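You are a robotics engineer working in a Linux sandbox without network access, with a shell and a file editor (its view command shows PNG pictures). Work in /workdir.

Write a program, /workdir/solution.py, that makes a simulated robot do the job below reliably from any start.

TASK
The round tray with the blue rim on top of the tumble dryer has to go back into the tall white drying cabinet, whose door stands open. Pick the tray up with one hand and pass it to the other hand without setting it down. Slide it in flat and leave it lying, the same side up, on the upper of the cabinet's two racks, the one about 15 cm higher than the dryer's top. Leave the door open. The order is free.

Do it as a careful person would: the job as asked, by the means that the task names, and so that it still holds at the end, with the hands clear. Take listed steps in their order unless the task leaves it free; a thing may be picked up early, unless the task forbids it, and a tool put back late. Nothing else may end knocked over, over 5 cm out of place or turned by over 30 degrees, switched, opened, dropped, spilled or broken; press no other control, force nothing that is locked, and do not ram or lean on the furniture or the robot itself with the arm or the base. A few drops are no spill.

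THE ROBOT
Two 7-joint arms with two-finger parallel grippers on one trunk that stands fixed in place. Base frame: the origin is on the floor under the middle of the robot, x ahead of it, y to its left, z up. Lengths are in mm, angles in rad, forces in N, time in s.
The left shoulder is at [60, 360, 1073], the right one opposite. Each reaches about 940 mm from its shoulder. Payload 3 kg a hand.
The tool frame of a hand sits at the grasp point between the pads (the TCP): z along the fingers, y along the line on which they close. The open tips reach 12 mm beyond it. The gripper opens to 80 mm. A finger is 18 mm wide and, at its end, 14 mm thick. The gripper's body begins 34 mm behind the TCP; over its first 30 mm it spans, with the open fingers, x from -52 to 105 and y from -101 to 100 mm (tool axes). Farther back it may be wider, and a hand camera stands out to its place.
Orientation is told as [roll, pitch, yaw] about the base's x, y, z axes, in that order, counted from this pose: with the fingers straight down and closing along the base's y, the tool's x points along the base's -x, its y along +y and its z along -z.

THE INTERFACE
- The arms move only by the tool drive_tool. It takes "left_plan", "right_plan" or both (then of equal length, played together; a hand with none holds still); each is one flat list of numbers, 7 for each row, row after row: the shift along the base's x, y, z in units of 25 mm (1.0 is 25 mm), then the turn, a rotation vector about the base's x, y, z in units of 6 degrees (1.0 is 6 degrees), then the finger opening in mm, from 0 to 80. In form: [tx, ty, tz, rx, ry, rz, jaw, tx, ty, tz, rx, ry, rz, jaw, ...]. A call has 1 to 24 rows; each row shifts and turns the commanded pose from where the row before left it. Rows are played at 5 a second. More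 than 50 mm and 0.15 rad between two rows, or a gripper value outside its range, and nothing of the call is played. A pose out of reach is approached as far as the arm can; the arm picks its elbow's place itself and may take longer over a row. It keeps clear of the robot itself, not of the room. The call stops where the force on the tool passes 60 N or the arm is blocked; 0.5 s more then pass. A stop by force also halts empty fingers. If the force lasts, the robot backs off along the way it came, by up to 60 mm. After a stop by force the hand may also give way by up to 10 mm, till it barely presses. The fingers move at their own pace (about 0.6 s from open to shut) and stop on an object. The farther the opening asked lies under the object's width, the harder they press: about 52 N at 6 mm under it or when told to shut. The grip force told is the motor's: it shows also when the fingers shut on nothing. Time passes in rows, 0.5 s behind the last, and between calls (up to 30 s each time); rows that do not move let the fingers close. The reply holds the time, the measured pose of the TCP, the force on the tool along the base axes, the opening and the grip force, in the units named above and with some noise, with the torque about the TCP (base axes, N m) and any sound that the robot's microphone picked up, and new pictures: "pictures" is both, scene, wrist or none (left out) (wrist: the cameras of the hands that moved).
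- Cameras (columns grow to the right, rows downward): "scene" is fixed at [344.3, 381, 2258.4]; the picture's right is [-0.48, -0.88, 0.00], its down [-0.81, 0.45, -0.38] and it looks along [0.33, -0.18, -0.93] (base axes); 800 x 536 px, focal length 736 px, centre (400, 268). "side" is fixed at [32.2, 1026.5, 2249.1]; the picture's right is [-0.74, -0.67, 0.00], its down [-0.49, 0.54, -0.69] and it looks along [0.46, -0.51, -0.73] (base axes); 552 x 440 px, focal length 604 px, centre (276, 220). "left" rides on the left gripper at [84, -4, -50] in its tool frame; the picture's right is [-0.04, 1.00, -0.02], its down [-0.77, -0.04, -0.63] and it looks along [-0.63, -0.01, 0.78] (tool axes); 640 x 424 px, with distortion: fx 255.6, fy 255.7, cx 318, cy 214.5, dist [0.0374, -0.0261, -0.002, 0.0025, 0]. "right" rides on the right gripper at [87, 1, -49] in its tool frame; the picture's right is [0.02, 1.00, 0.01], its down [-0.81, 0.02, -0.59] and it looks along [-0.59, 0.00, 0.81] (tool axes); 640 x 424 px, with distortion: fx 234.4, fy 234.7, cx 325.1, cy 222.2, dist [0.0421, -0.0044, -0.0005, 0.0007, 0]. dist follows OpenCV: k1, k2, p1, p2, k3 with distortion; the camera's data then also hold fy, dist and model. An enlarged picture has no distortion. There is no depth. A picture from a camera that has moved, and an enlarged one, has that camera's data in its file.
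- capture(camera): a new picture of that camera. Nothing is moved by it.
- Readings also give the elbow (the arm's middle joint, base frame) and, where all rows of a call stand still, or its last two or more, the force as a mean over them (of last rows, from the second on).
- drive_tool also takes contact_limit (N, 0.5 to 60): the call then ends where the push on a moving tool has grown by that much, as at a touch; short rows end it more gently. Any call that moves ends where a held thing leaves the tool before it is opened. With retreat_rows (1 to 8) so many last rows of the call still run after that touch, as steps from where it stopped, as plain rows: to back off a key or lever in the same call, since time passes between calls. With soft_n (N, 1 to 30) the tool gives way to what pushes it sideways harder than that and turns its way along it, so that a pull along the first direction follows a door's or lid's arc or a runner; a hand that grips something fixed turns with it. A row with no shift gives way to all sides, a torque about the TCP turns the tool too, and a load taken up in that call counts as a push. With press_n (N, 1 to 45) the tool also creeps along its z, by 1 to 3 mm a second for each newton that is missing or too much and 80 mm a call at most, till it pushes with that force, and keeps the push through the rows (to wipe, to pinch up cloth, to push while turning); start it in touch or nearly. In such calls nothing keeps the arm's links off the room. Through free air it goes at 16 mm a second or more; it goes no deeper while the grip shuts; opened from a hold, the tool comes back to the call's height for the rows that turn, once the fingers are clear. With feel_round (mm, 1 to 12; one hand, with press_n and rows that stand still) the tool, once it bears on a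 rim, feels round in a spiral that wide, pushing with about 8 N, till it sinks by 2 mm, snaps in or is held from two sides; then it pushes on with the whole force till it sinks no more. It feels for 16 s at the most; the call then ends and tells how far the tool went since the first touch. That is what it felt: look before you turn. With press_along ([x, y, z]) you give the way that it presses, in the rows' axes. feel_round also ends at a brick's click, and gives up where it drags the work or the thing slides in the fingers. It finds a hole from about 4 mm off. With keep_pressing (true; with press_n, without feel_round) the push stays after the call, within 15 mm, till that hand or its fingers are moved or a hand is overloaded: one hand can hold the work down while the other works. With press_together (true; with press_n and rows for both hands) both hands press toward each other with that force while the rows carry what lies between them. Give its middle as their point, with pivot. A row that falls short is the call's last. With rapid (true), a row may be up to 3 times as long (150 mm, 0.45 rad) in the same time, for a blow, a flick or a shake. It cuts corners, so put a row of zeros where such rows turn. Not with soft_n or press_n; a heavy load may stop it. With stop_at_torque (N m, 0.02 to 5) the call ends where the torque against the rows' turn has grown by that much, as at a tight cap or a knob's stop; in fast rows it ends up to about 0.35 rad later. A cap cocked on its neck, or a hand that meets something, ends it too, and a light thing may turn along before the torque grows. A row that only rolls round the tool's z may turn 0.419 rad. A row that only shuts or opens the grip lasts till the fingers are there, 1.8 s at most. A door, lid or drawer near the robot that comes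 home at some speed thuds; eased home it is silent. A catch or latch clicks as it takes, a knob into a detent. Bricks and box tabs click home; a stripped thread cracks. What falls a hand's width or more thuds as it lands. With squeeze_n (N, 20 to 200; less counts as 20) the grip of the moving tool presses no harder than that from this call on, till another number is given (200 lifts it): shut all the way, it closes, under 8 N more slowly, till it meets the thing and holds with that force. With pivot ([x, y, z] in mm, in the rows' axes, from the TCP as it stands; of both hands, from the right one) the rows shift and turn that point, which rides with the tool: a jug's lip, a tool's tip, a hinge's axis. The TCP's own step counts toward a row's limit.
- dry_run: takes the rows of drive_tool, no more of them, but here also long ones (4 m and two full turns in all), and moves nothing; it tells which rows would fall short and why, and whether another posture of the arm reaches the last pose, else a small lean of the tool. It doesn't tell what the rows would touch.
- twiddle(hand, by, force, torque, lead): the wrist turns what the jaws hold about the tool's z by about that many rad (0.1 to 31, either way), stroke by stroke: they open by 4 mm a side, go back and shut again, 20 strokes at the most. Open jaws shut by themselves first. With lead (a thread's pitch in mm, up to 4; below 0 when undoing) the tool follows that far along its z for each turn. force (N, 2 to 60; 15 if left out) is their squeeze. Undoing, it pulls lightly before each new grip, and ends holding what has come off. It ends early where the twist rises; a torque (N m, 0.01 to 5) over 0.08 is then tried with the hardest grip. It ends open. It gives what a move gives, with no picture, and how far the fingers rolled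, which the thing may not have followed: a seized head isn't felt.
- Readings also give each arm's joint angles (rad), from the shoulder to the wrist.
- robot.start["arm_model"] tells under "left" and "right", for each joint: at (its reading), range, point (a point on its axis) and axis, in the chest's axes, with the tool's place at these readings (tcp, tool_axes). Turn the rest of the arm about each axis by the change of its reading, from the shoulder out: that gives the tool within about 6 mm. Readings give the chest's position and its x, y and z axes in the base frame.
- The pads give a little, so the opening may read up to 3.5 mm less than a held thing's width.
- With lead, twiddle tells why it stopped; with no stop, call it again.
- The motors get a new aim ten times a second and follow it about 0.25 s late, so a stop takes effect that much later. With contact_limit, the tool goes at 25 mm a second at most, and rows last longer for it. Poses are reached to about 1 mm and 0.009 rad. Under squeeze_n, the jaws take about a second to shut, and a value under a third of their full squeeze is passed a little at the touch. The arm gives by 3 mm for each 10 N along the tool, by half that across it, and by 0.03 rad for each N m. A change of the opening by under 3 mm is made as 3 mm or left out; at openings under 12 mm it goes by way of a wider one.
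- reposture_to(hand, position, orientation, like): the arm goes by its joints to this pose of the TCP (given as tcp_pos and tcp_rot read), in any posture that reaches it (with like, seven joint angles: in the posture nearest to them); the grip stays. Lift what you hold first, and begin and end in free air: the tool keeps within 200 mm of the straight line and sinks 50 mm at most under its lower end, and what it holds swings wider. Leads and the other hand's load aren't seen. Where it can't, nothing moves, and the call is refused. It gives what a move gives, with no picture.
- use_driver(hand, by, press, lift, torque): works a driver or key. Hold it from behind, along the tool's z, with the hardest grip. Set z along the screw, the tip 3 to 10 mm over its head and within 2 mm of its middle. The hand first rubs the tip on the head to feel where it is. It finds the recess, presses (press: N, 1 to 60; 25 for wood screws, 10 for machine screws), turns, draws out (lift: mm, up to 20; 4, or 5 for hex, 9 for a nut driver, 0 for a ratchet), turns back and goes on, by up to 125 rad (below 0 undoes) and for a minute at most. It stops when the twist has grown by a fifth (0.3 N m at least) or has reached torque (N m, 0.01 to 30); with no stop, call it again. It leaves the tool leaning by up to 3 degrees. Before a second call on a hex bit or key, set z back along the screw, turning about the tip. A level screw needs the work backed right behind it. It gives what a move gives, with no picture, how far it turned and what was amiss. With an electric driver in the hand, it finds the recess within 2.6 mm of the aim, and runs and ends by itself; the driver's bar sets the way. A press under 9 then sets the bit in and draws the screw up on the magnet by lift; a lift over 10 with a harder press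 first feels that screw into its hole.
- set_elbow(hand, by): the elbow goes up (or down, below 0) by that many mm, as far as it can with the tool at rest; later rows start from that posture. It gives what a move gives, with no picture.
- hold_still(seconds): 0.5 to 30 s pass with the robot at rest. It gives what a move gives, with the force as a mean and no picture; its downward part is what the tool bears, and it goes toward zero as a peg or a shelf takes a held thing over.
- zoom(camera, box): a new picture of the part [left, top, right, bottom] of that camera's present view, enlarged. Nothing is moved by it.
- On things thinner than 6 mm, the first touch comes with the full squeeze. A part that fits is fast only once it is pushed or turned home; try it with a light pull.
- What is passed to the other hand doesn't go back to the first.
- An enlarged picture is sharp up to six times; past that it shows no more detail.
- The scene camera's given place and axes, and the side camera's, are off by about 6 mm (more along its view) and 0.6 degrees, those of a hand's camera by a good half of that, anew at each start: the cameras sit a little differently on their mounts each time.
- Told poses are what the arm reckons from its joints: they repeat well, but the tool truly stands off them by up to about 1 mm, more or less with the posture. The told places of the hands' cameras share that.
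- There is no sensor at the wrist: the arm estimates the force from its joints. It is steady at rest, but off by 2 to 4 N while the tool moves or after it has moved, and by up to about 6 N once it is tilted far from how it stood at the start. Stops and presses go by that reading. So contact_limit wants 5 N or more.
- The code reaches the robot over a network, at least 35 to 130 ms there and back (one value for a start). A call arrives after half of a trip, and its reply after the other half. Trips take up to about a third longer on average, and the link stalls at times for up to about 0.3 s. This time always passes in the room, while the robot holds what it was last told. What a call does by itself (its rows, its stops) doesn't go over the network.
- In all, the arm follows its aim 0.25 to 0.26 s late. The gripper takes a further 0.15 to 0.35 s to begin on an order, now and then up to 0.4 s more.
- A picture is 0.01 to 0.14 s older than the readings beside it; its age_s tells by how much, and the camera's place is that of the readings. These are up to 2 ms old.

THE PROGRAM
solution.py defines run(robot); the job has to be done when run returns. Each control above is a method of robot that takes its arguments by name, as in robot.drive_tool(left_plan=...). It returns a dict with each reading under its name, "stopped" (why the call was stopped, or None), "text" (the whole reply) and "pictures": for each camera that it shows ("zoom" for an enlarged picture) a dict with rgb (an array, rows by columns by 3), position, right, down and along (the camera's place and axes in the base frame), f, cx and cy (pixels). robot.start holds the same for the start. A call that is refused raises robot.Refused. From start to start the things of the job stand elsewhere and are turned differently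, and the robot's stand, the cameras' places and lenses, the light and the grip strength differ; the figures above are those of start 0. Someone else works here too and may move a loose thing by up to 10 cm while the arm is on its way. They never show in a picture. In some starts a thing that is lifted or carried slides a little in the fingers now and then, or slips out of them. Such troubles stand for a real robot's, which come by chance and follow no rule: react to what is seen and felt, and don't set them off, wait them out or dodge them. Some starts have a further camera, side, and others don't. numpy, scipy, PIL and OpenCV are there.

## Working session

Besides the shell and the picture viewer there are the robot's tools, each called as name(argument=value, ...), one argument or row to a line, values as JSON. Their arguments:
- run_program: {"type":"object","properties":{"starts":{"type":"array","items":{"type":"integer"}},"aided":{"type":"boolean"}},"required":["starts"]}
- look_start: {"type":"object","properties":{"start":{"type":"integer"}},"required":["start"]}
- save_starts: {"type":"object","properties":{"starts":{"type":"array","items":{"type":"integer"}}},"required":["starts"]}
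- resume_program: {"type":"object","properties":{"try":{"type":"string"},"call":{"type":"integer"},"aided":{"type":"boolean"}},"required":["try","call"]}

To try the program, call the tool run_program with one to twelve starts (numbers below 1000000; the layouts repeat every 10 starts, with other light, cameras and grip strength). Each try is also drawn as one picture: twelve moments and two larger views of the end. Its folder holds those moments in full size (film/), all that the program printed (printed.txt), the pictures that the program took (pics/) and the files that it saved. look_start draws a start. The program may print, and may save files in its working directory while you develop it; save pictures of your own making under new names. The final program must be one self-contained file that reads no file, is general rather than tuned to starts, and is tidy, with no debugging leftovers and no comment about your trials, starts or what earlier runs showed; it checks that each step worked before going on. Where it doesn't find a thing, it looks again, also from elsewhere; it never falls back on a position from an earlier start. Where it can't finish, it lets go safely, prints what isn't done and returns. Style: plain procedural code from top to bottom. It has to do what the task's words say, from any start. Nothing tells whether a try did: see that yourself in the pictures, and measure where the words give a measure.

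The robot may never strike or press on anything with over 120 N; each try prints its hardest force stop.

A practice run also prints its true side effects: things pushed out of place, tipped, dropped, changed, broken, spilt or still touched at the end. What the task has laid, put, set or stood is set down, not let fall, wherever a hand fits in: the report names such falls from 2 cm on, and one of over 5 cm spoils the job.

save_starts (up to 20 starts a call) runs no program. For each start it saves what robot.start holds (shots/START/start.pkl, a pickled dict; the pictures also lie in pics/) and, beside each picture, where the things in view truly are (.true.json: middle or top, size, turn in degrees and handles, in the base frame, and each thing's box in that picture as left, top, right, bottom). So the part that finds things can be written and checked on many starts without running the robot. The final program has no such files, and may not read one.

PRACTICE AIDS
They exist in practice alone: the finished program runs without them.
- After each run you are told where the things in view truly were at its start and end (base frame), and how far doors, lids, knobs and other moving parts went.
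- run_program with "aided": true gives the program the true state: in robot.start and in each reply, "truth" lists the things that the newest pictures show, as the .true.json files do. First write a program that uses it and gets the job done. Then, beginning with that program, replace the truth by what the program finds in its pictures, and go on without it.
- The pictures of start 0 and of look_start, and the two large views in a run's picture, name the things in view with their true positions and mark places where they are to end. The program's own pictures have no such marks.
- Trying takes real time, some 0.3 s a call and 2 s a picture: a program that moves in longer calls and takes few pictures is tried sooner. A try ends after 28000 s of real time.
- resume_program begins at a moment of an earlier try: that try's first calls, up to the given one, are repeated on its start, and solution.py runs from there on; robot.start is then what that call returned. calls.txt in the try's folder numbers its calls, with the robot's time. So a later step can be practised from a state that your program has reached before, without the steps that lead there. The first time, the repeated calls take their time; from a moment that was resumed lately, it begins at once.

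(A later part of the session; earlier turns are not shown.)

```bash
cd /workdir && wc -l dev/main.py && sed -n 1,330p dev/main.py
```

```text
652 dev/main.py
"""Takes the round tray off the dryer with the right hand, passes it to the left, and slides it onto the upper rack.

Lengths are in mm and headings in degrees about the vertical, all in the base frame.
A tray is four numbers: x, y, z of the middle of its top, and its radius.
A rack is a dict: the middle of its top's front edge, the heading into the cabinet and the edge's length.
"""
import cv2
import numpy as np
from scipy.ndimage import correlate1d
from scipy.optimize import least_squares
from scipy.spatial.transform import Rotation

UP = np.array([0.0, 0.0, 1.0])
FINGERS_DOWN = np.diag([-1.0, 1.0, -1.0])
SHOULDER = {"left": np.array([60.0, 360.0, 1073.0]), "right": np.array([60.0, -360.0, 1073.0])}
INWARD = {"left": -1, "right": 1}
TOOL_LENGTH = 207.0     # from the TCP back to the wrist
WRIST_OFFSET = 88.0     # of the wrist's joint from the tool's axis
WRIST_REACH = 690.0     # from the shoulder, with some bend left in the elbow

TRAY_RADIUS = 155.0     # a first guess; it is measured
TRAY_THICKNESS = 12.0
INLAY_SHARE = 0.73      # of the radius, where the blue rim begins
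RACK_RISE = 150.0       # of the upper rack over the dryer's top
FRAME_DEPTH = 55.0      # how far the cabinet's walls stand out in front of the rack

GRIP_DEPTH = 23.0       # of the TCP inside the rim
STAND_OFF = 45.0        # of the TCP outside the rim, before and after a grip
HOVER = 110.0           # height over the tray from which a level hand sees its top

readings = {}                           # the robot's latest readings
jaws = {"left": 80.0, "right": 80.0}    # the openings last asked for
trail = {"left": [], "right": []}       # the poses that a hand has carried the tray through since it shut


# ---------------------------------------------------------------- poses and moves

def heading(degrees):
    return np.array([np.cos(np.radians(degrees)), np.sin(np.radians(degrees)), 0.0])


def bearing(vector):
    return np.degrees(np.arctan2(vector[1], vector[0]))


def upright(yaw, lean):
    """Tool axes with the fingers down, their tips leaning toward the heading `yaw`."""
    return Rotation.from_euler("yz", [-lean, yaw], degrees=True).as_matrix() @ FINGERS_DOWN


def level(hand, yaw):
    """Tool axes with the fingers level along `yaw`, one over the other, the camera on the robot's side."""
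    z, x = heading(yaw), heading(yaw + 90 * INWARD[hand])
    return np.column_stack([x, np.cross(z, x), z])


def pose(hand):
    turn = Rotation.from_euler("xyz", readings[hand + "_tcp_rot"]).as_matrix()
    return np.array(readings[hand + "_tcp_pos"], float), turn @ FINGERS_DOWN


def way_to(hand, position, axes):
    """The shift and the rotation vector from the hand's present pose to this one."""
    here, turned = pose(hand)
    return np.asarray(position, float) - here, Rotation.from_matrix(axes @ turned.T).as_rotvec()


def try_move(robot, goals, step=40.0, **options):
    """Moves the hands straight to their (position, axes), easing in and out. Tells whether they got there."""
    for _ in range(6):
        ways = {hand: way_to(hand, *goal) for hand, goal in goals.items()}
        steps = max(max(np.linalg.norm(shift), 320 * np.linalg.norm(turn)) / step for shift, turn in ways.values())
        shares = np.array([0.3, 0.7] + [1.0] * int(np.clip(np.ceil(steps - 2), 0, 20)) + [0.7, 0.3])
        shares /= max(shares.sum(), steps)
        plans = {hand + "_plan": [float(number) for share in shares
                                  for number in (*(share * shift / 25), *(share * np.degrees(turn) / 6), jaws[hand])]
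                 for hand, (shift, turn) in ways.items()}
        readings.update(robot.drive_tool(**plans, **options))
        if readings["stopped"]:
            return False
        ways = [way_to(hand, *goal) for hand, goal in goals.items()]
        if all(np.linalg.norm(shift) < 4 and np.linalg.norm(turn) < 0.03 for shift, turn in ways):
            return True
    return False


def move(robot, goals, step=40.0, **options):
    if not try_move(robot, goals, step, **options):
        raise RuntimeError(f"a move of the {' and '.join(goals)} hand failed ({readings['stopped'] or 'out of reach'})")


def set_jaws(robot, hand, opening):
    """Opens or shuts the fingers and waits till they stand still."""
    jaws[hand] = float(opening)
    trail[hand].clear()
    for rows in (6, 2, 2, 2):
        before = readings[hand + "_grip_width"]
        readings.update(robot.drive_tool(**{hand + "_plan": [0, 0, 0, 0, 0, 0, jaws[hand]] * rows}))
        if abs(readings[hand + "_grip_width"] - before) < 0.5:
            return


def holds(hand):
    """Whether the shut fingers have something as thick as a tray between them."""
    return jaws[hand] == 0 and 5 < readings[hand + "_grip_width"] < 20


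def back_away(robot, hand):
    """Opens a level hand and draws it off the rim."""
    set_jaws(robot, hand, 80)
    if readings[hand + "_grip_width"] < 50:
        raise RuntimeError(f"the {hand} hand does not open")
    position, axes = pose(hand)
    move(robot, {hand: (position - (GRIP_DEPTH + STAND_OFF) * axes[:, 2], axes)}, step=20)


# ---------------------------------------------------------------- pictures

def photo(robot, camera):
    readings.update(robot.capture(camera=camera))
    return readings["pictures"][camera]


def project(pic, points):
    """Columns and rows of base-frame points in a picture, and which of them lie inside it."""
    d = np.asarray(points, float) - pic["position"]
    depth = d @ pic["along"]
    x = d @ pic["right"] / np.maximum(depth, 1e-3)
    y = d @ pic["down"] / np.maximum(depth, 1e-3)
    rr = np.minimum(x * x + y * y, 4.0)
    k1, k2, p1, p2, k3 = pic.get("dist", np.zeros(5))
    gain = 1 + rr * (k1 + rr * (k2 + rr * k3))
    u = pic["cx"] + pic["f"] * (x * gain + 2 * p1 * x * y + p2 * (rr + 2 * x * x))
    v = pic["cy"] + pic.get("fy", pic["f"]) * (y * gain + p1 * (rr + 2 * y * y) + 2 * p2 * x * y)
    rows, cols = pic["rgb"].shape[:2]
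    return u, v, (depth > 1) & (rr < 3.2) & (u > 1) & (u < cols - 2) & (v > 1) & (v < rows - 2)


def sample(pic, image, points):
    """The image's values at a 2-D grid of base-frame points, and which of them are in view."""
    u, v, seen = project(pic, points)
    u, v = (np.clip(a, -10, 5000).astype(np.float32) for a in (u, v))
    return cv2.remap(image, u, v, cv2.INTER_LINEAR, borderMode=cv2.BORDER_REPLICATE), seen


def at_height(eye, points, z):
    """Where the lines of sight through these points cross the height z."""
    return eye + (points - eye) * (z - eye[2]) / (points[..., 2:] - eye[2])


def log_colours(pic):
    """Logarithm of the colours: differences in it don't depend on brightness or colour cast."""
    return np.log(cv2.GaussianBlur(np.asarray(pic["rgb"], np.float32), (0, 0), 0.7) + 10)


def blueness(pic):
    """Blue against red, levelled off so that a strong colour behind the rim does not shift its border."""
    colours = log_colours(pic)
    return 2 * np.tanh((colours[..., 2] - colours[..., 0]) / 2)


# ---------------------------------------------------------------- finding the tray

def guess_tray(pic, low, high, radius):
    """Rough middle of the tray's top between these corners: the best match of a level blue ring, or None."""
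    cell, pad = radius / 26, 34
    xs, ys = (np.arange(low[k] - pad * cell, high[k] + pad * cell, cell) for k in (0, 1))
    blue, best, middle = blueness(pic), 0.35, None
    for z in np.arange(low[2], high[2], 8.0):
        plan, seen = sample(pic, blue, np.stack(np.meshgrid(xs, ys, [z], indexing="ij"), -1)[:, :, 0])
        plan = np.where(seen, plan, np.nan)
        score = 0.0
        for angle in range(0, 360, 10):
            cuts = []
            for share in (0.3, 0.62, 0.87, 1.25):
                i, j = pad + np.round(heading(angle)[:2] * share * radius / cell).astype(int)
                cuts.append(plan[i:i + len(xs) - 2 * pad, j:j + len(ys) - 2 * pad])
            inward = np.nan_to_num(cuts[2] - np.fmax(cuts[0], cuts[1]))
            outward = np.nan_to_num(cuts[2] - cuts[3], nan=0.1)
            score = score + np.clip(inward / 0.4, 0, 1) * np.clip(0.4 + outward / 0.3, 0, 1) / 36
        score = cv2.GaussianBlur(score, (0, 0), 1.5)
        i, j = np.unravel_index(score.argmax(), score.shape)
        if score[i, j] > best:
            best, middle = score[i, j], np.array([xs[i + pad], ys[j + pad], z])
    return middle


def rim_marks(pic, blue, top, radius, outer, span):
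    """Points on the blue rim's inner or outer border. Each row: x, y, z, the radius, pixels per mm across it."""
    spokes = np.array([heading(angle) for angle in range(0, 360, 4)])
    radii = radius + np.arange(-span, span + 0.1, 0.5)
    cuts, seen = sample(pic, blue, top + spokes[:, None] * radii[:, None])
    steps = (cuts[:, 8:] - cuts[:, :-8]) * (seen[:, 8:] & seen[:, :-8]) * (-1 if outer else 1)
    marks = top + spokes * radii[4:-4][steps.argmax(1)][:, None]
    scale = np.hypot(*np.subtract(project(pic, marks + spokes)[:2], project(pic, marks)[:2]))
    keep = steps.max(1) > 0.2 * np.minimum(scale, 1.0)
    if outer:
        # On the near side the tray's blue wall hides where its top ends.
        keep &= ((marks - pic["position"]) * spokes).sum(1) > 0
    return np.column_stack([marks, np.full(len(marks), radius), scale])[keep]


def rim_misses(top, eye, marks):
    """By how many pixels the marks miss the rim of a level tray with this top."""
    return (np.linalg.norm(at_height(eye, marks[:, :3], top[2]) - top, axis=1) - marks[:, 3]) * marks[:, 4]


def find_tray(pic, middle, spread, radius=TRAY_RADIUS):
    """The level tray within `spread` of `middle` in one picture, its distance taken from its size; or None."""
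    top, blue = guess_tray(pic, np.subtract(middle, spread), np.add(middle, spread), radius), blueness(pic)
    if top is None:
        return None
    for span in (34, 26, 18, 12):
        marks = np.vstack([rim_marks(pic, blue, top, INLAY_SHARE * radius, False, span),
                           rim_marks(pic, blue, top, radius, True, span)])
        if len(marks) < 15:
            return None
        fit = least_squares(rim_misses, top, args=(pic["position"], marks), loss="cauchy", f_scale=span / 12)
        top = fit.x
    return np.r_[top, radius] if (np.abs(fit.fun) < 2.5).sum() >= 75 else None


def size_tray(pics, sightings):
    """The tray whose size brings its sightings from several places together; None if no size does."""
    eyes = np.array([pic["position"] for pic in pics])
    rays = np.array(sightings)[:, :3] - eyes
    apart, spread = eyes - eyes.mean(0), rays - rays.mean(0)
    scale = -(apart * spread).sum() / (spread * spread).sum()
    if np.linalg.norm(apart + scale * spread, axis=1).max() > 18:
        return None
    return np.r_[(eyes + scale * rays).mean(0), scale * TRAY_RADIUS]


def look_for_tray(robot, hand, middle, spread, radius):
    """The tray as this hand's camera sees it; if need be, from higher up."""
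    position, axes = pose(hand)
    for rise in (0, 40, 80):
        if rise:
            move(robot, {hand: (position + rise * UP, axes)})
        tray = find_tray(photo(robot, hand), middle, spread, radius)
        if tray is not None:
            return tray
    return None


# ---------------------------------------------------------------- finding the carton under the tray

def foot_lines(pic, tray, grid, yaw, run_length):
    """For the front and the right face: how well a brown face stands on the run that begins at each grid point."""
    colours, seen = sample(pic, log_colours(pic), grid)
    paleness = colours.min(axis=2) - np.ptp(colours, axis=2)
    sight = grid - pic["position"]
    seen &= np.linalg.norm(at_height(pic["position"], grid, tray[2]) - tray[:3], axis=2) > tray[3] + 20
    lines = []
    for axis, window in enumerate([(run_length, 1), (1, run_length)]):
        steps = correlate1d(paleness, [1, 0, 0, 0, -1], axis)
        facing = seen & (sight @ heading(yaw + 90 * axis) > 0)
        lines.append(cv2.blur(facing * steps / (np.abs(steps) + 0.5), window, anchor=(0, 0)))
    return lines


def fit_carton(from_right, from_left, tray, rack):
    """The carton's near right corner and its heading, from where its faces meet the dryer's pale top; or None."""
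    offsets, run_length = np.arange(-210.0, 120.0, 2.0), 65
    off_centre = np.hypot(offsets[:, None] + 0.6 * tray[3], offsets + 0.5 * tray[3]) / tray[3]
    below = np.r_[tray[:2], rack["edge"][2] - RACK_RISE]
    best, carton = 0.15, None
    for turn in range(-30, 31, 2):
        yaw = rack["yaw"] + turn
        grid = below + offsets[:, None, None] * heading(yaw) + offsets[:, None] * heading(yaw + 90)
        front, right = foot_lines(from_right, tray, grid, yaw, run_length)
        front = np.minimum(front, foot_lines(from_left, tray, grid, yaw, run_length)[0])
        # A front that is flush with the dryer's has no foot line; then the likeliest place decides.
        score = (front.clip(0) + right - 0.4 * off_centre - abs(turn) / 200)[:-run_length, :-run_length]
        if score.max() > best:
            best, carton = score.max(), (grid[np.unravel_index(score.argmax(), score.shape)], yaw)
    return carton


def choose_grip(tray, carton):
    """The right hand's best heading within reach and the room between its lower finger and the carton; or None."""
    corner, carton_yaw = carton
    choices = []
    for yaw in range(-20, 111, 2):
        along = heading(yaw)
        wrist = tray[:3] - (tray[3] + STAND_OFF + TOOL_LENGTH) * along - SHOULDER["right"]
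        reach = np.hypot(wrist @ along, np.linalg.norm(np.cross(wrist, along)) - WRIST_OFFSET)
        gripping = wrist + (STAND_OFF + GRIP_DEPTH) * along
        tip = tray[:3] - (tray[3] - GRIP_DEPTH - 12) * along
        room = min(max((corner - tip - edge * heading(yaw + 90)) @ heading(carton_yaw + face) for face in (0, 90))
                   for edge in (-9, 0, 9))
        if reach < WRIST_REACH and np.linalg.norm(wrist[:2]) > 280 and yaw - bearing(gripping) > 22 and room > -22:
            choices.append((min(room, 30) - abs(yaw - 75) / 10, yaw, room))
    return max(choices)[1:] if choices else None


# ---------------------------------------------------------------- finding the rack

DIPS = np.radians(np.arange(2.0, 80.0, 0.15))
SLANTS = np.arange(-2.0, 2.0, 0.01)


def level_edges(pic, colours, yaw, length):
    """Contrast of level lines that run square to the heading `yaw`, by dip and sideways slant of the view."""
    rays = np.cos(DIPS)[:, None] * heading(yaw) - np.sin(DIPS)[:, None] * UP
    fan, seen = sample(pic, colours, pic["position"] + 500 * (rays[:, None] + SLANTS[:, None] * heading(yaw + 90)))
    steps = (np.roll(fan, 1, 0) - np.roll(fan, -1, 0)) * seen[..., None]
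    steps[[0, -1]] = 0
    return np.linalg.norm(cv2.blur(np.clip(steps, -0.15, 0.15), (length, 1)), axis=2), seen


def fit_rack(pics, height):
    """The rack near this height, by its front edge: the long level line that all the pictures show; or None."""
    views = [(pic, log_colours(pic)) for pic in pics]
    yaw = max(np.arange(-18, 18.1, 0.5), key=lambda y: sum((level_edges(*view, y, 81)[0] ** 3).sum() for view in views))
    ahead, across = heading(yaw), heading(yaw + 90)
    depths, sides = np.arange(520.0, 900.0, 2.0), np.arange(-150.0, 1200.0, 10.0)
    heights = np.arange(height - 80, height + 100, 2.0)
    d, z, s = np.meshgrid(depths, heights, sides, indexing="ij", sparse=True)
    weakest, witnesses = 1.0, 0
    for pic, colours in views:
        edges, seen = level_edges(pic, colours, yaw, 7)
        edges = cv2.GaussianBlur(cv2.dilate(edges / (edges + 0.08), np.ones((5, 1))), (1, 0), 0, sigmaY=2.0)
        out, drop = d - pic["position"] @ ahead, pic["position"][2] - z
        row = np.searchsorted(DIPS, np.arctan2(drop, out)).clip(0, len(DIPS) - 1)
        col = np.searchsorted(SLANTS, (s - pic["position"] @ across) / np.hypot(out, drop)).clip(0, len(SLANTS) - 1)
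        weakest = np.minimum(weakest, np.where(seen[row, col], edges[row, col], 1.0))
        witnesses = witnesses + seen[row, col]
    total = np.cumsum(np.where(witnesses >= 2, weakest, 0.0) - 0.5, axis=2)
    stretch = total - np.minimum.accumulate(total, axis=2)
```

```bash
cd /workdir && sed -n 330,700p dev/main.py
```

```text
    stretch = total - np.minimum.accumulate(total, axis=2)
    i, j, end = np.unravel_index(stretch.argmax(), stretch.shape)
    begin = total[i, j, :end + 1].argmin()
    width = sides[end] - sides[begin] - 35     # smoothing along the line draws its ends out
    if stretch.max() < 5 or not 480 < width < 720:
        return None
    top = heights[j] + 9                       # the line that shows is the edge's rounded front, under the top
    return {"edge": depths[i] * ahead + (sides[begin + 1] + sides[end]) / 2 * across + top * UP,
            "yaw": yaw, "width": width}


def at_rack(rack, depth, side, z):
    """The point at height z, so far behind the middle of the rack's front edge and so far to its left."""
    point = rack["edge"] + depth * heading(rack["yaw"]) + side * heading(rack["yaw"] + 90)
    return np.array([point[0], point[1], z])


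def on_rack(rack, point):
    """Depth and side of a point, as at_rack takes them."""
    offset = point[:3] - rack["edge"]
    return offset @ heading(rack["yaw"]), offset @ heading(rack["yaw"] + 90)


# ---------------------------------------------------------------- looking round

def overview(robot):
    """A picture from the right hand that shows the tray on the dryer, and the tray in it."""
    for position, yaw in (([450, -260, 1300], -5), ([420, -450, 1350], 15), ([400, -220, 1200], -20)):
        move(robot, {"right": (position, upright(yaw, 12))})
        pic = photo(robot, "right")
        tray = find_tray(pic, [780, -320, 960], [330, 380, 130])
        if tray is not None:
            return pic, tray
    raise RuntimeError("no level tray was seen on the dryer")


def survey_rack(robot, height):
    """The upper rack, from sets of looks at different heights in front of the cabinet."""
    for x, y in ((400, 420), (370, 340), (420, 460)):
        pics = []
        for aside, rise, yaw, lean in ((0, 360, 12, 8), (-120, 280, 22, 14), (30, 200, 8, 20), (0, 130, 12, 26)):
            move(robot, {"left": ([x, y + aside, height + rise], upright(yaw, lean))})
            pics.append(photo(robot, "left"))
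        rack = fit_rack(pics, height)
        if rack is not None:
            return rack
    raise RuntimeError("the cabinet's upper rack was not seen")


def make_room(robot):
    move(robot, {"left": ([400, 300, 1290], upright(0, 0))})


def survey_tray(robot, rack):
    """The tray, where to grip it, and the tray as the left hand sees it from the post where it then stays."""
    for yaw in (45, 38, 52, 45):
        above, rough = overview(robot)
        if rough[2] < rack["edge"][2] - 0.6 * RACK_RISE:
            raise RuntimeError("the tray lies flat on the dryer's top, where no finger fits under its rim")
        move(robot, {"right": (rough[:3] - 300 * heading(yaw) + 140 * UP, upright(yaw, 20))})
        post = np.array([min(lane(rack, rough, -450)[0], 420), max(rough[1] + 230, -110), rough[2] + 260])
        move(robot, {"left": (post, upright(bearing(rough[:3] - post), 16))})
        pics = [above, photo(robot, "right"), photo(robot, "left")]
        sightings = [rough] + [find_tray(pic, rough[:3], [130, 130, 60]) for pic in pics[1:]]
        tray = size_tray(pics, sightings) if all(seen is not None for seen in sightings) else None
        carton = None if tray is None else fit_carton(pics[1], pics[2], tray, rack)
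        grip = None if carton is None else choose_grip(tray, carton)
        if grip is not None:
            return tray, grip, sightings[2]
        make_room(robot)
    raise RuntimeError("no free stretch of the tray's rim was found within reach")


# ---------------------------------------------------------------- holding and carrying

def at_rim(hand, tray, yaw, outside, z):
    """The level pose at height z that points at the tray's middle, its TCP so far outside the rim."""
    return np.r_[tray[:2], z] - (tray[3] + outside) * heading(yaw), level(hand, yaw)


def holding(hand, tray, middle, yaw):
    """The pose of a hand that holds the tray with its middle there."""
    return at_rim(hand, np.r_[middle, tray[3]], yaw, -GRIP_DEPTH, middle[2])


def raised(goal, rise):
    return goal[0] + rise * UP, goal[1]


def lane(rack, tray, side):
    """A place for the tray's middle in the free lane before the cabinet, a little higher than the rack."""
    point = at_rack(rack, -FRAME_DEPTH - tray[3] - 40, side, rack["edge"][2] + 40)
    return point - max(0.0, point[0] - 440) * heading(rack["yaw"])


def carry_heading(hand, middle):
    """The heading of a hand that holds the tray there with its wrist well off the shoulder and bent inward."""
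    offset = (middle - SHOULDER[hand])[:2]
    distance, lever = np.linalg.norm(offset), TOOL_LENGTH + TRAY_RADIUS - GRIP_DEPTH
    bend = np.degrees(np.arccos(np.clip((distance ** 2 + lever ** 2 - 310 ** 2) / (2 * distance * lever), -1, 1)))
    return bearing(offset) + INWARD[hand] * max(bend, 22.0)


def carry(robot, hand, poses, step=25.0):
    """Takes the held tray through these poses. Tells whether it is still in the hand."""
    for goal in poses:
        trail[hand].append(pose(hand))
        if not try_move(robot, {hand: goal}, step):
            readings.update(robot.hold_still(seconds=1.0))
            if holds(hand):
                raise RuntimeError(f"the {hand} hand was stopped while it carried the tray")
        if not holds(hand):
            return False
    return True


def lower_to_rest(robot, hand, lowest):
    """Lowers the held tray till two touches in a row stop it at one height. Tells whether it may be let go."""
    position, axes = pose(hand)
    touched = np.inf
    for _ in range(6):
        if try_move(robot, {hand: (np.r_[position[:2], lowest], axes)}, step=2.5, contact_limit=9):
            return False
        if touched - pose(hand)[0][2] < 2 or not holds(hand):
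            return True
        touched = pose(hand)[0][2]
        try_move(robot, {hand: (np.r_[position[:2], touched + 4], axes)}, step=2.5)
    return False


# ---------------------------------------------------------------- picking up

def stayed(robot, watched):
    """Whether the resting left hand still sees the tray where it saw it before."""
    pic = photo(robot, "left")
    now = find_tray(pic, watched[:3], [40, 40, 30])
    return now is not None and np.linalg.norm(at_height(pic["position"], now[:3], watched[2]) - watched[:3]) < 8


def reach_in(robot, poses, watched):
    """Takes the open right hand through these poses; back again if it meets something or the tray moves."""
    way_back = [pose("right")]
    for goal in poses:
        if not (try_move(robot, {"right": goal}, step=10, contact_limit=10) and stayed(robot, watched)):
            for earlier in reversed(way_back):
                move(robot, {"right": earlier}, step=20)
            return False
        way_back.append(goal)
    return True


def pick_up(robot, tray, grip, watched):
    """Pinches the rim with the right hand and lifts, while the left one watches. Tells whether the tray is up."""
    yaw, room = grip
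    move(robot, {"right": at_rim("right", tray, yaw, STAND_OFF, tray[2] + HOVER)})
    near = look_for_tray(robot, "right", tray[:3], [130, 130, 30], tray[3])
    if near is None or np.linalg.norm(near - tray) > 25:
        return False
    tray = (tray + near) / 2

    # A grip that is a little too high only lifts the rim; one that is too low presses on the carton.
    z = tray[2] - TRAY_THICKNESS / 2 + 2
    depth = GRIP_DEPTH + min(room - 6, 0)
    outside, inside = (at_rim("right", tray, yaw, gap, z) for gap in (STAND_OFF, -depth))
    if not reach_in(robot, [raised(outside, 70), outside, inside], watched):
        return False
    set_jaws(robot, "right", 0)
    if holds("right") and depth < GRIP_DEPTH - 6:
        # Too little of the rim is free for a firm grip: draw more of it over the carton's edge first.
        carry(robot, "right", [(inside[0] - 45 * heading(yaw), inside[1])], step=10)
        return False
    return holds("right") and carry(robot, "right", [raised(inside, 35)], step=10)


# ---------------------------------------------------------------- passing

def pass_over(robot, rack, tray):
    """Brings the tray before the chest and takes its far side with the left hand. Tells whether that holds it."""
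    meeting = lane(rack, tray, on_rack(rack, np.array([400.0, -30.0, 0.0]))[1])
    expected = np.r_[meeting + TRAY_THICKNESS / 2 * UP, tray[3]]
    move(robot, {"left": at_rim("left", expected, -90, STAND_OFF + 25, expected[2] + HOVER)})
    drawn_out = lane(rack, tray, on_rack(rack, tray)[1])
    poses = [holding("right", tray, middle, max(bearing(pose("right")[1][:, 2]), carry_heading("right", middle)))
             for middle in (drawn_out, (drawn_out + meeting) / 2)]
    if not carry(robot, "right", poses + [holding("right", tray, meeting, 90)]):
        return False

    for _ in range(3):
        seen = look_for_tray(robot, "left", expected[:3], [90, 90, 30], tray[3])
        if not holds("right"):
            return False
        if seen is None:
            raise RuntimeError("the left hand does not see the tray in the right one")
        # The right hand's pads tell the tray's height better than the picture does.
        outside, inside = (at_rim("left", seen, -90, gap, pose("right")[0][2]) for gap in (STAND_OFF, -GRIP_DEPTH))
        move(robot, {"left": outside}, step=25)
        if try_move(robot, {"left": inside}, step=10, contact_limit=10):
            set_jaws(robot, "left", 0)
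            if holds("left"):
                return True
            set_jaws(robot, "left", 80)
        move(robot, {"left": outside}, step=20)
        move(robot, {"left": raised(outside, HOVER)})
    raise RuntimeError("the left hand got no hold of the tray")


# ---------------------------------------------------------------- laying it on the rack

def way_in(rack, tray):
    """Poses of the left hand that take the tray round the cabinet's right wall and in over the rack."""
    wall, z = -rack["width"] / 2, lane(rack, tray, 0)[2]
    swing = tray[3] + 65
    middles = [lane(rack, tray, wall + 60),
               at_rack(rack, -FRAME_DEPTH - 0.6 * swing, wall + 0.85 * swing, z),
               at_rack(rack, -FRAME_DEPTH, wall + 1.15 * swing, z)]
    poses = [holding("left", tray, middle, min(carry_heading("left", middle), rack["yaw"] - 20)) for middle in middles]
    # The lower finger and the gripper's body have to stay in front of the rack.
    yaw = min(carry_heading("left", at_rack(rack, 80, 0, z)), rack["yaw"] - 20)
    side = (tray[3] - GRIP_DEPTH) * np.sin(np.radians(rack["yaw"] - yaw))
    return poses + [(at_rack(rack, -34, side, z), level("left", yaw))]


def bring_in(robot, rack, tray):
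    """Carries the tray in over the rack; higher up if it meets the edge. Tells whether it is still in the hand."""
    poses = way_in(rack, tray)
    if not carry(robot, "left", poses[:1]):
        return False
    for rise in (0, 30, 60):
        if not carry(robot, "left", [raised(poses[1], rise)]):
            return False
        arrived = all(try_move(robot, {"left": raised(goal, rise)}, step=25, contact_limit=15) for goal in poses[2:])
        if arrived or not holds("left"):
            return holds("left")
    raise RuntimeError("the tray met something on its way into the cabinet")


def lay_down(robot, rack, tray):
    """Sets the tray on the rack with its gripped side still over the edge. Gives the height of the rack's top."""
    top = rack["edge"][2]
    if bring_in(robot, rack, tray):
        if not lower_to_rest(robot, "left", top - 20):
            raise RuntimeError("no rack was felt under the tray")
        if holds("left"):
            top = pose("left")[0][2] - readings["left_grip_width"] / 2
    back_away(robot, "left")
    return top


def slide_in(robot, rack, tray, top):
    """Pushes the tray to the rack's middle with two fingertips, and looks whether it lies there."""
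    goal = at_rack(rack, 1.44 * tray[3], 0, top)
    lookout = (at_rack(rack, -150, 0, top + 200), upright(rack["yaw"], 15))
    move(robot, {"left": raised(pose("left"), 90)})
    set_jaws(robot, "left", 60)
    for tip_height in (17, 19, 15, None):
        move(robot, {"left": lookout})
        seen = look_for_tray(robot, "left", at_rack(rack, 150, 0, top + TRAY_THICKNESS), [180, 180, 30], tray[3])
        if seen is None or abs(seen[2] - top - TRAY_THICKNESS) > 25:
            raise RuntimeError("the tray is not seen lying on the upper rack")
        way = (goal - seen[:3]) * [1, 1, 0]
        if np.linalg.norm(way) < 30:
            return
        if tip_height is None:
            raise RuntimeError("the tray lies on the upper rack, but not all the way in")
        yaw = rack["yaw"] + np.clip(bearing(way) - rack["yaw"], -25, 25)
        along, axes = heading(yaw), upright(yaw, 10)
        touch = np.r_[seen[:2], top + tip_height] - (tray[3] + 8) * along
        move(robot, {"left": (touch - 35 * along + 40 * UP, axes)})
        move(robot, {"left": (touch - 35 * along, axes)}, step=10)
        try_move(robot, {"left": (touch + (way @ along) * along, axes)}, step=10, contact_limit=15)
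        move(robot, {"left": (pose("left")[0] - 30 * along + 30 * UP, axes)}, step=15)


# ---------------------------------------------------------------- the job

def do_job(robot):
    move(robot, {hand: ([400, pose(hand)[0][1], 1290], upright(0, 0)) for hand in jaws})
    rack = survey_rack(robot, overview(robot)[1][2])
    for _ in range(5):
        tray, grip, watched = survey_tray(robot, rack)
        if pick_up(robot, tray, grip, watched) and pass_over(robot, rack, tray):
            break
        if jaws["right"] == 0:
            back_away(robot, "right")
            move(robot, {"right": raised(pose("right"), HOVER)})
        make_room(robot)
    else:
        raise RuntimeError("the right hand got no lasting hold of the tray")
    back_away(robot, "right")
    top = lay_down(robot, rack, tray)
    slide_in(robot, rack, tray, top)


def let_go(robot):
    """After a failure: sets a held tray down where something bears it, and opens the hands; never over thin air."""
    if holds("right"):
        if jaws["left"] == 0:
            back_away(robot, "left")
        taken_from = trail["right"][0] if trail["right"] else pose("right")
        for goal in reversed(trail["right"][1:]):
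            move(robot, {"right": goal}, step=20)
        if lower_to_rest(robot, "right", taken_from[0][2] - 20):
            back_away(robot, "right")
    elif holds("left") and lower_to_rest(robot, "left", pose("left")[0][2] - 90):
        back_away(robot, "left")
    for hand in jaws:
        if holds(hand):
            print(f"The {hand} hand keeps the tray: nothing was felt under it to set it on.")
        else:
            set_jaws(robot, hand, 80)


def run(robot):
    readings.update(robot.start)
    try:
        do_job(robot)
        print("Done: the tray lies flat on the upper rack.")
    except (RuntimeError, robot.Refused) as trouble:
        print(f"Not done: the tray is not in its place, because {trouble}.")
        try:
            let_go(robot)
        except (RuntimeError, robot.Refused) as further:
            print(f"The hands stay as they are, because {further}.")
```

```bash
cd /workdir && sed -n 700,1100p dev/main.py
```

```text
(no output)
```

```bash
cd /workdir && cp dev/main.py solution.py && python3 -m py_compile solution.py && (python3 -m pyflakes solution.py 2>&1 | head); grep -n "open(\|pickle\|truth\|imwrite\|save" solution.py; awk 'length>120' solution.py | wc -l; md5sum solution.py dev/main.py
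```

```text
python3.13: No module named pyflakes
0
47a7be88de14e9fd24c855f5060ac0fc  solution.py
47a7be88de14e9fd24c855f5060ac0fc  dev/main.py
```

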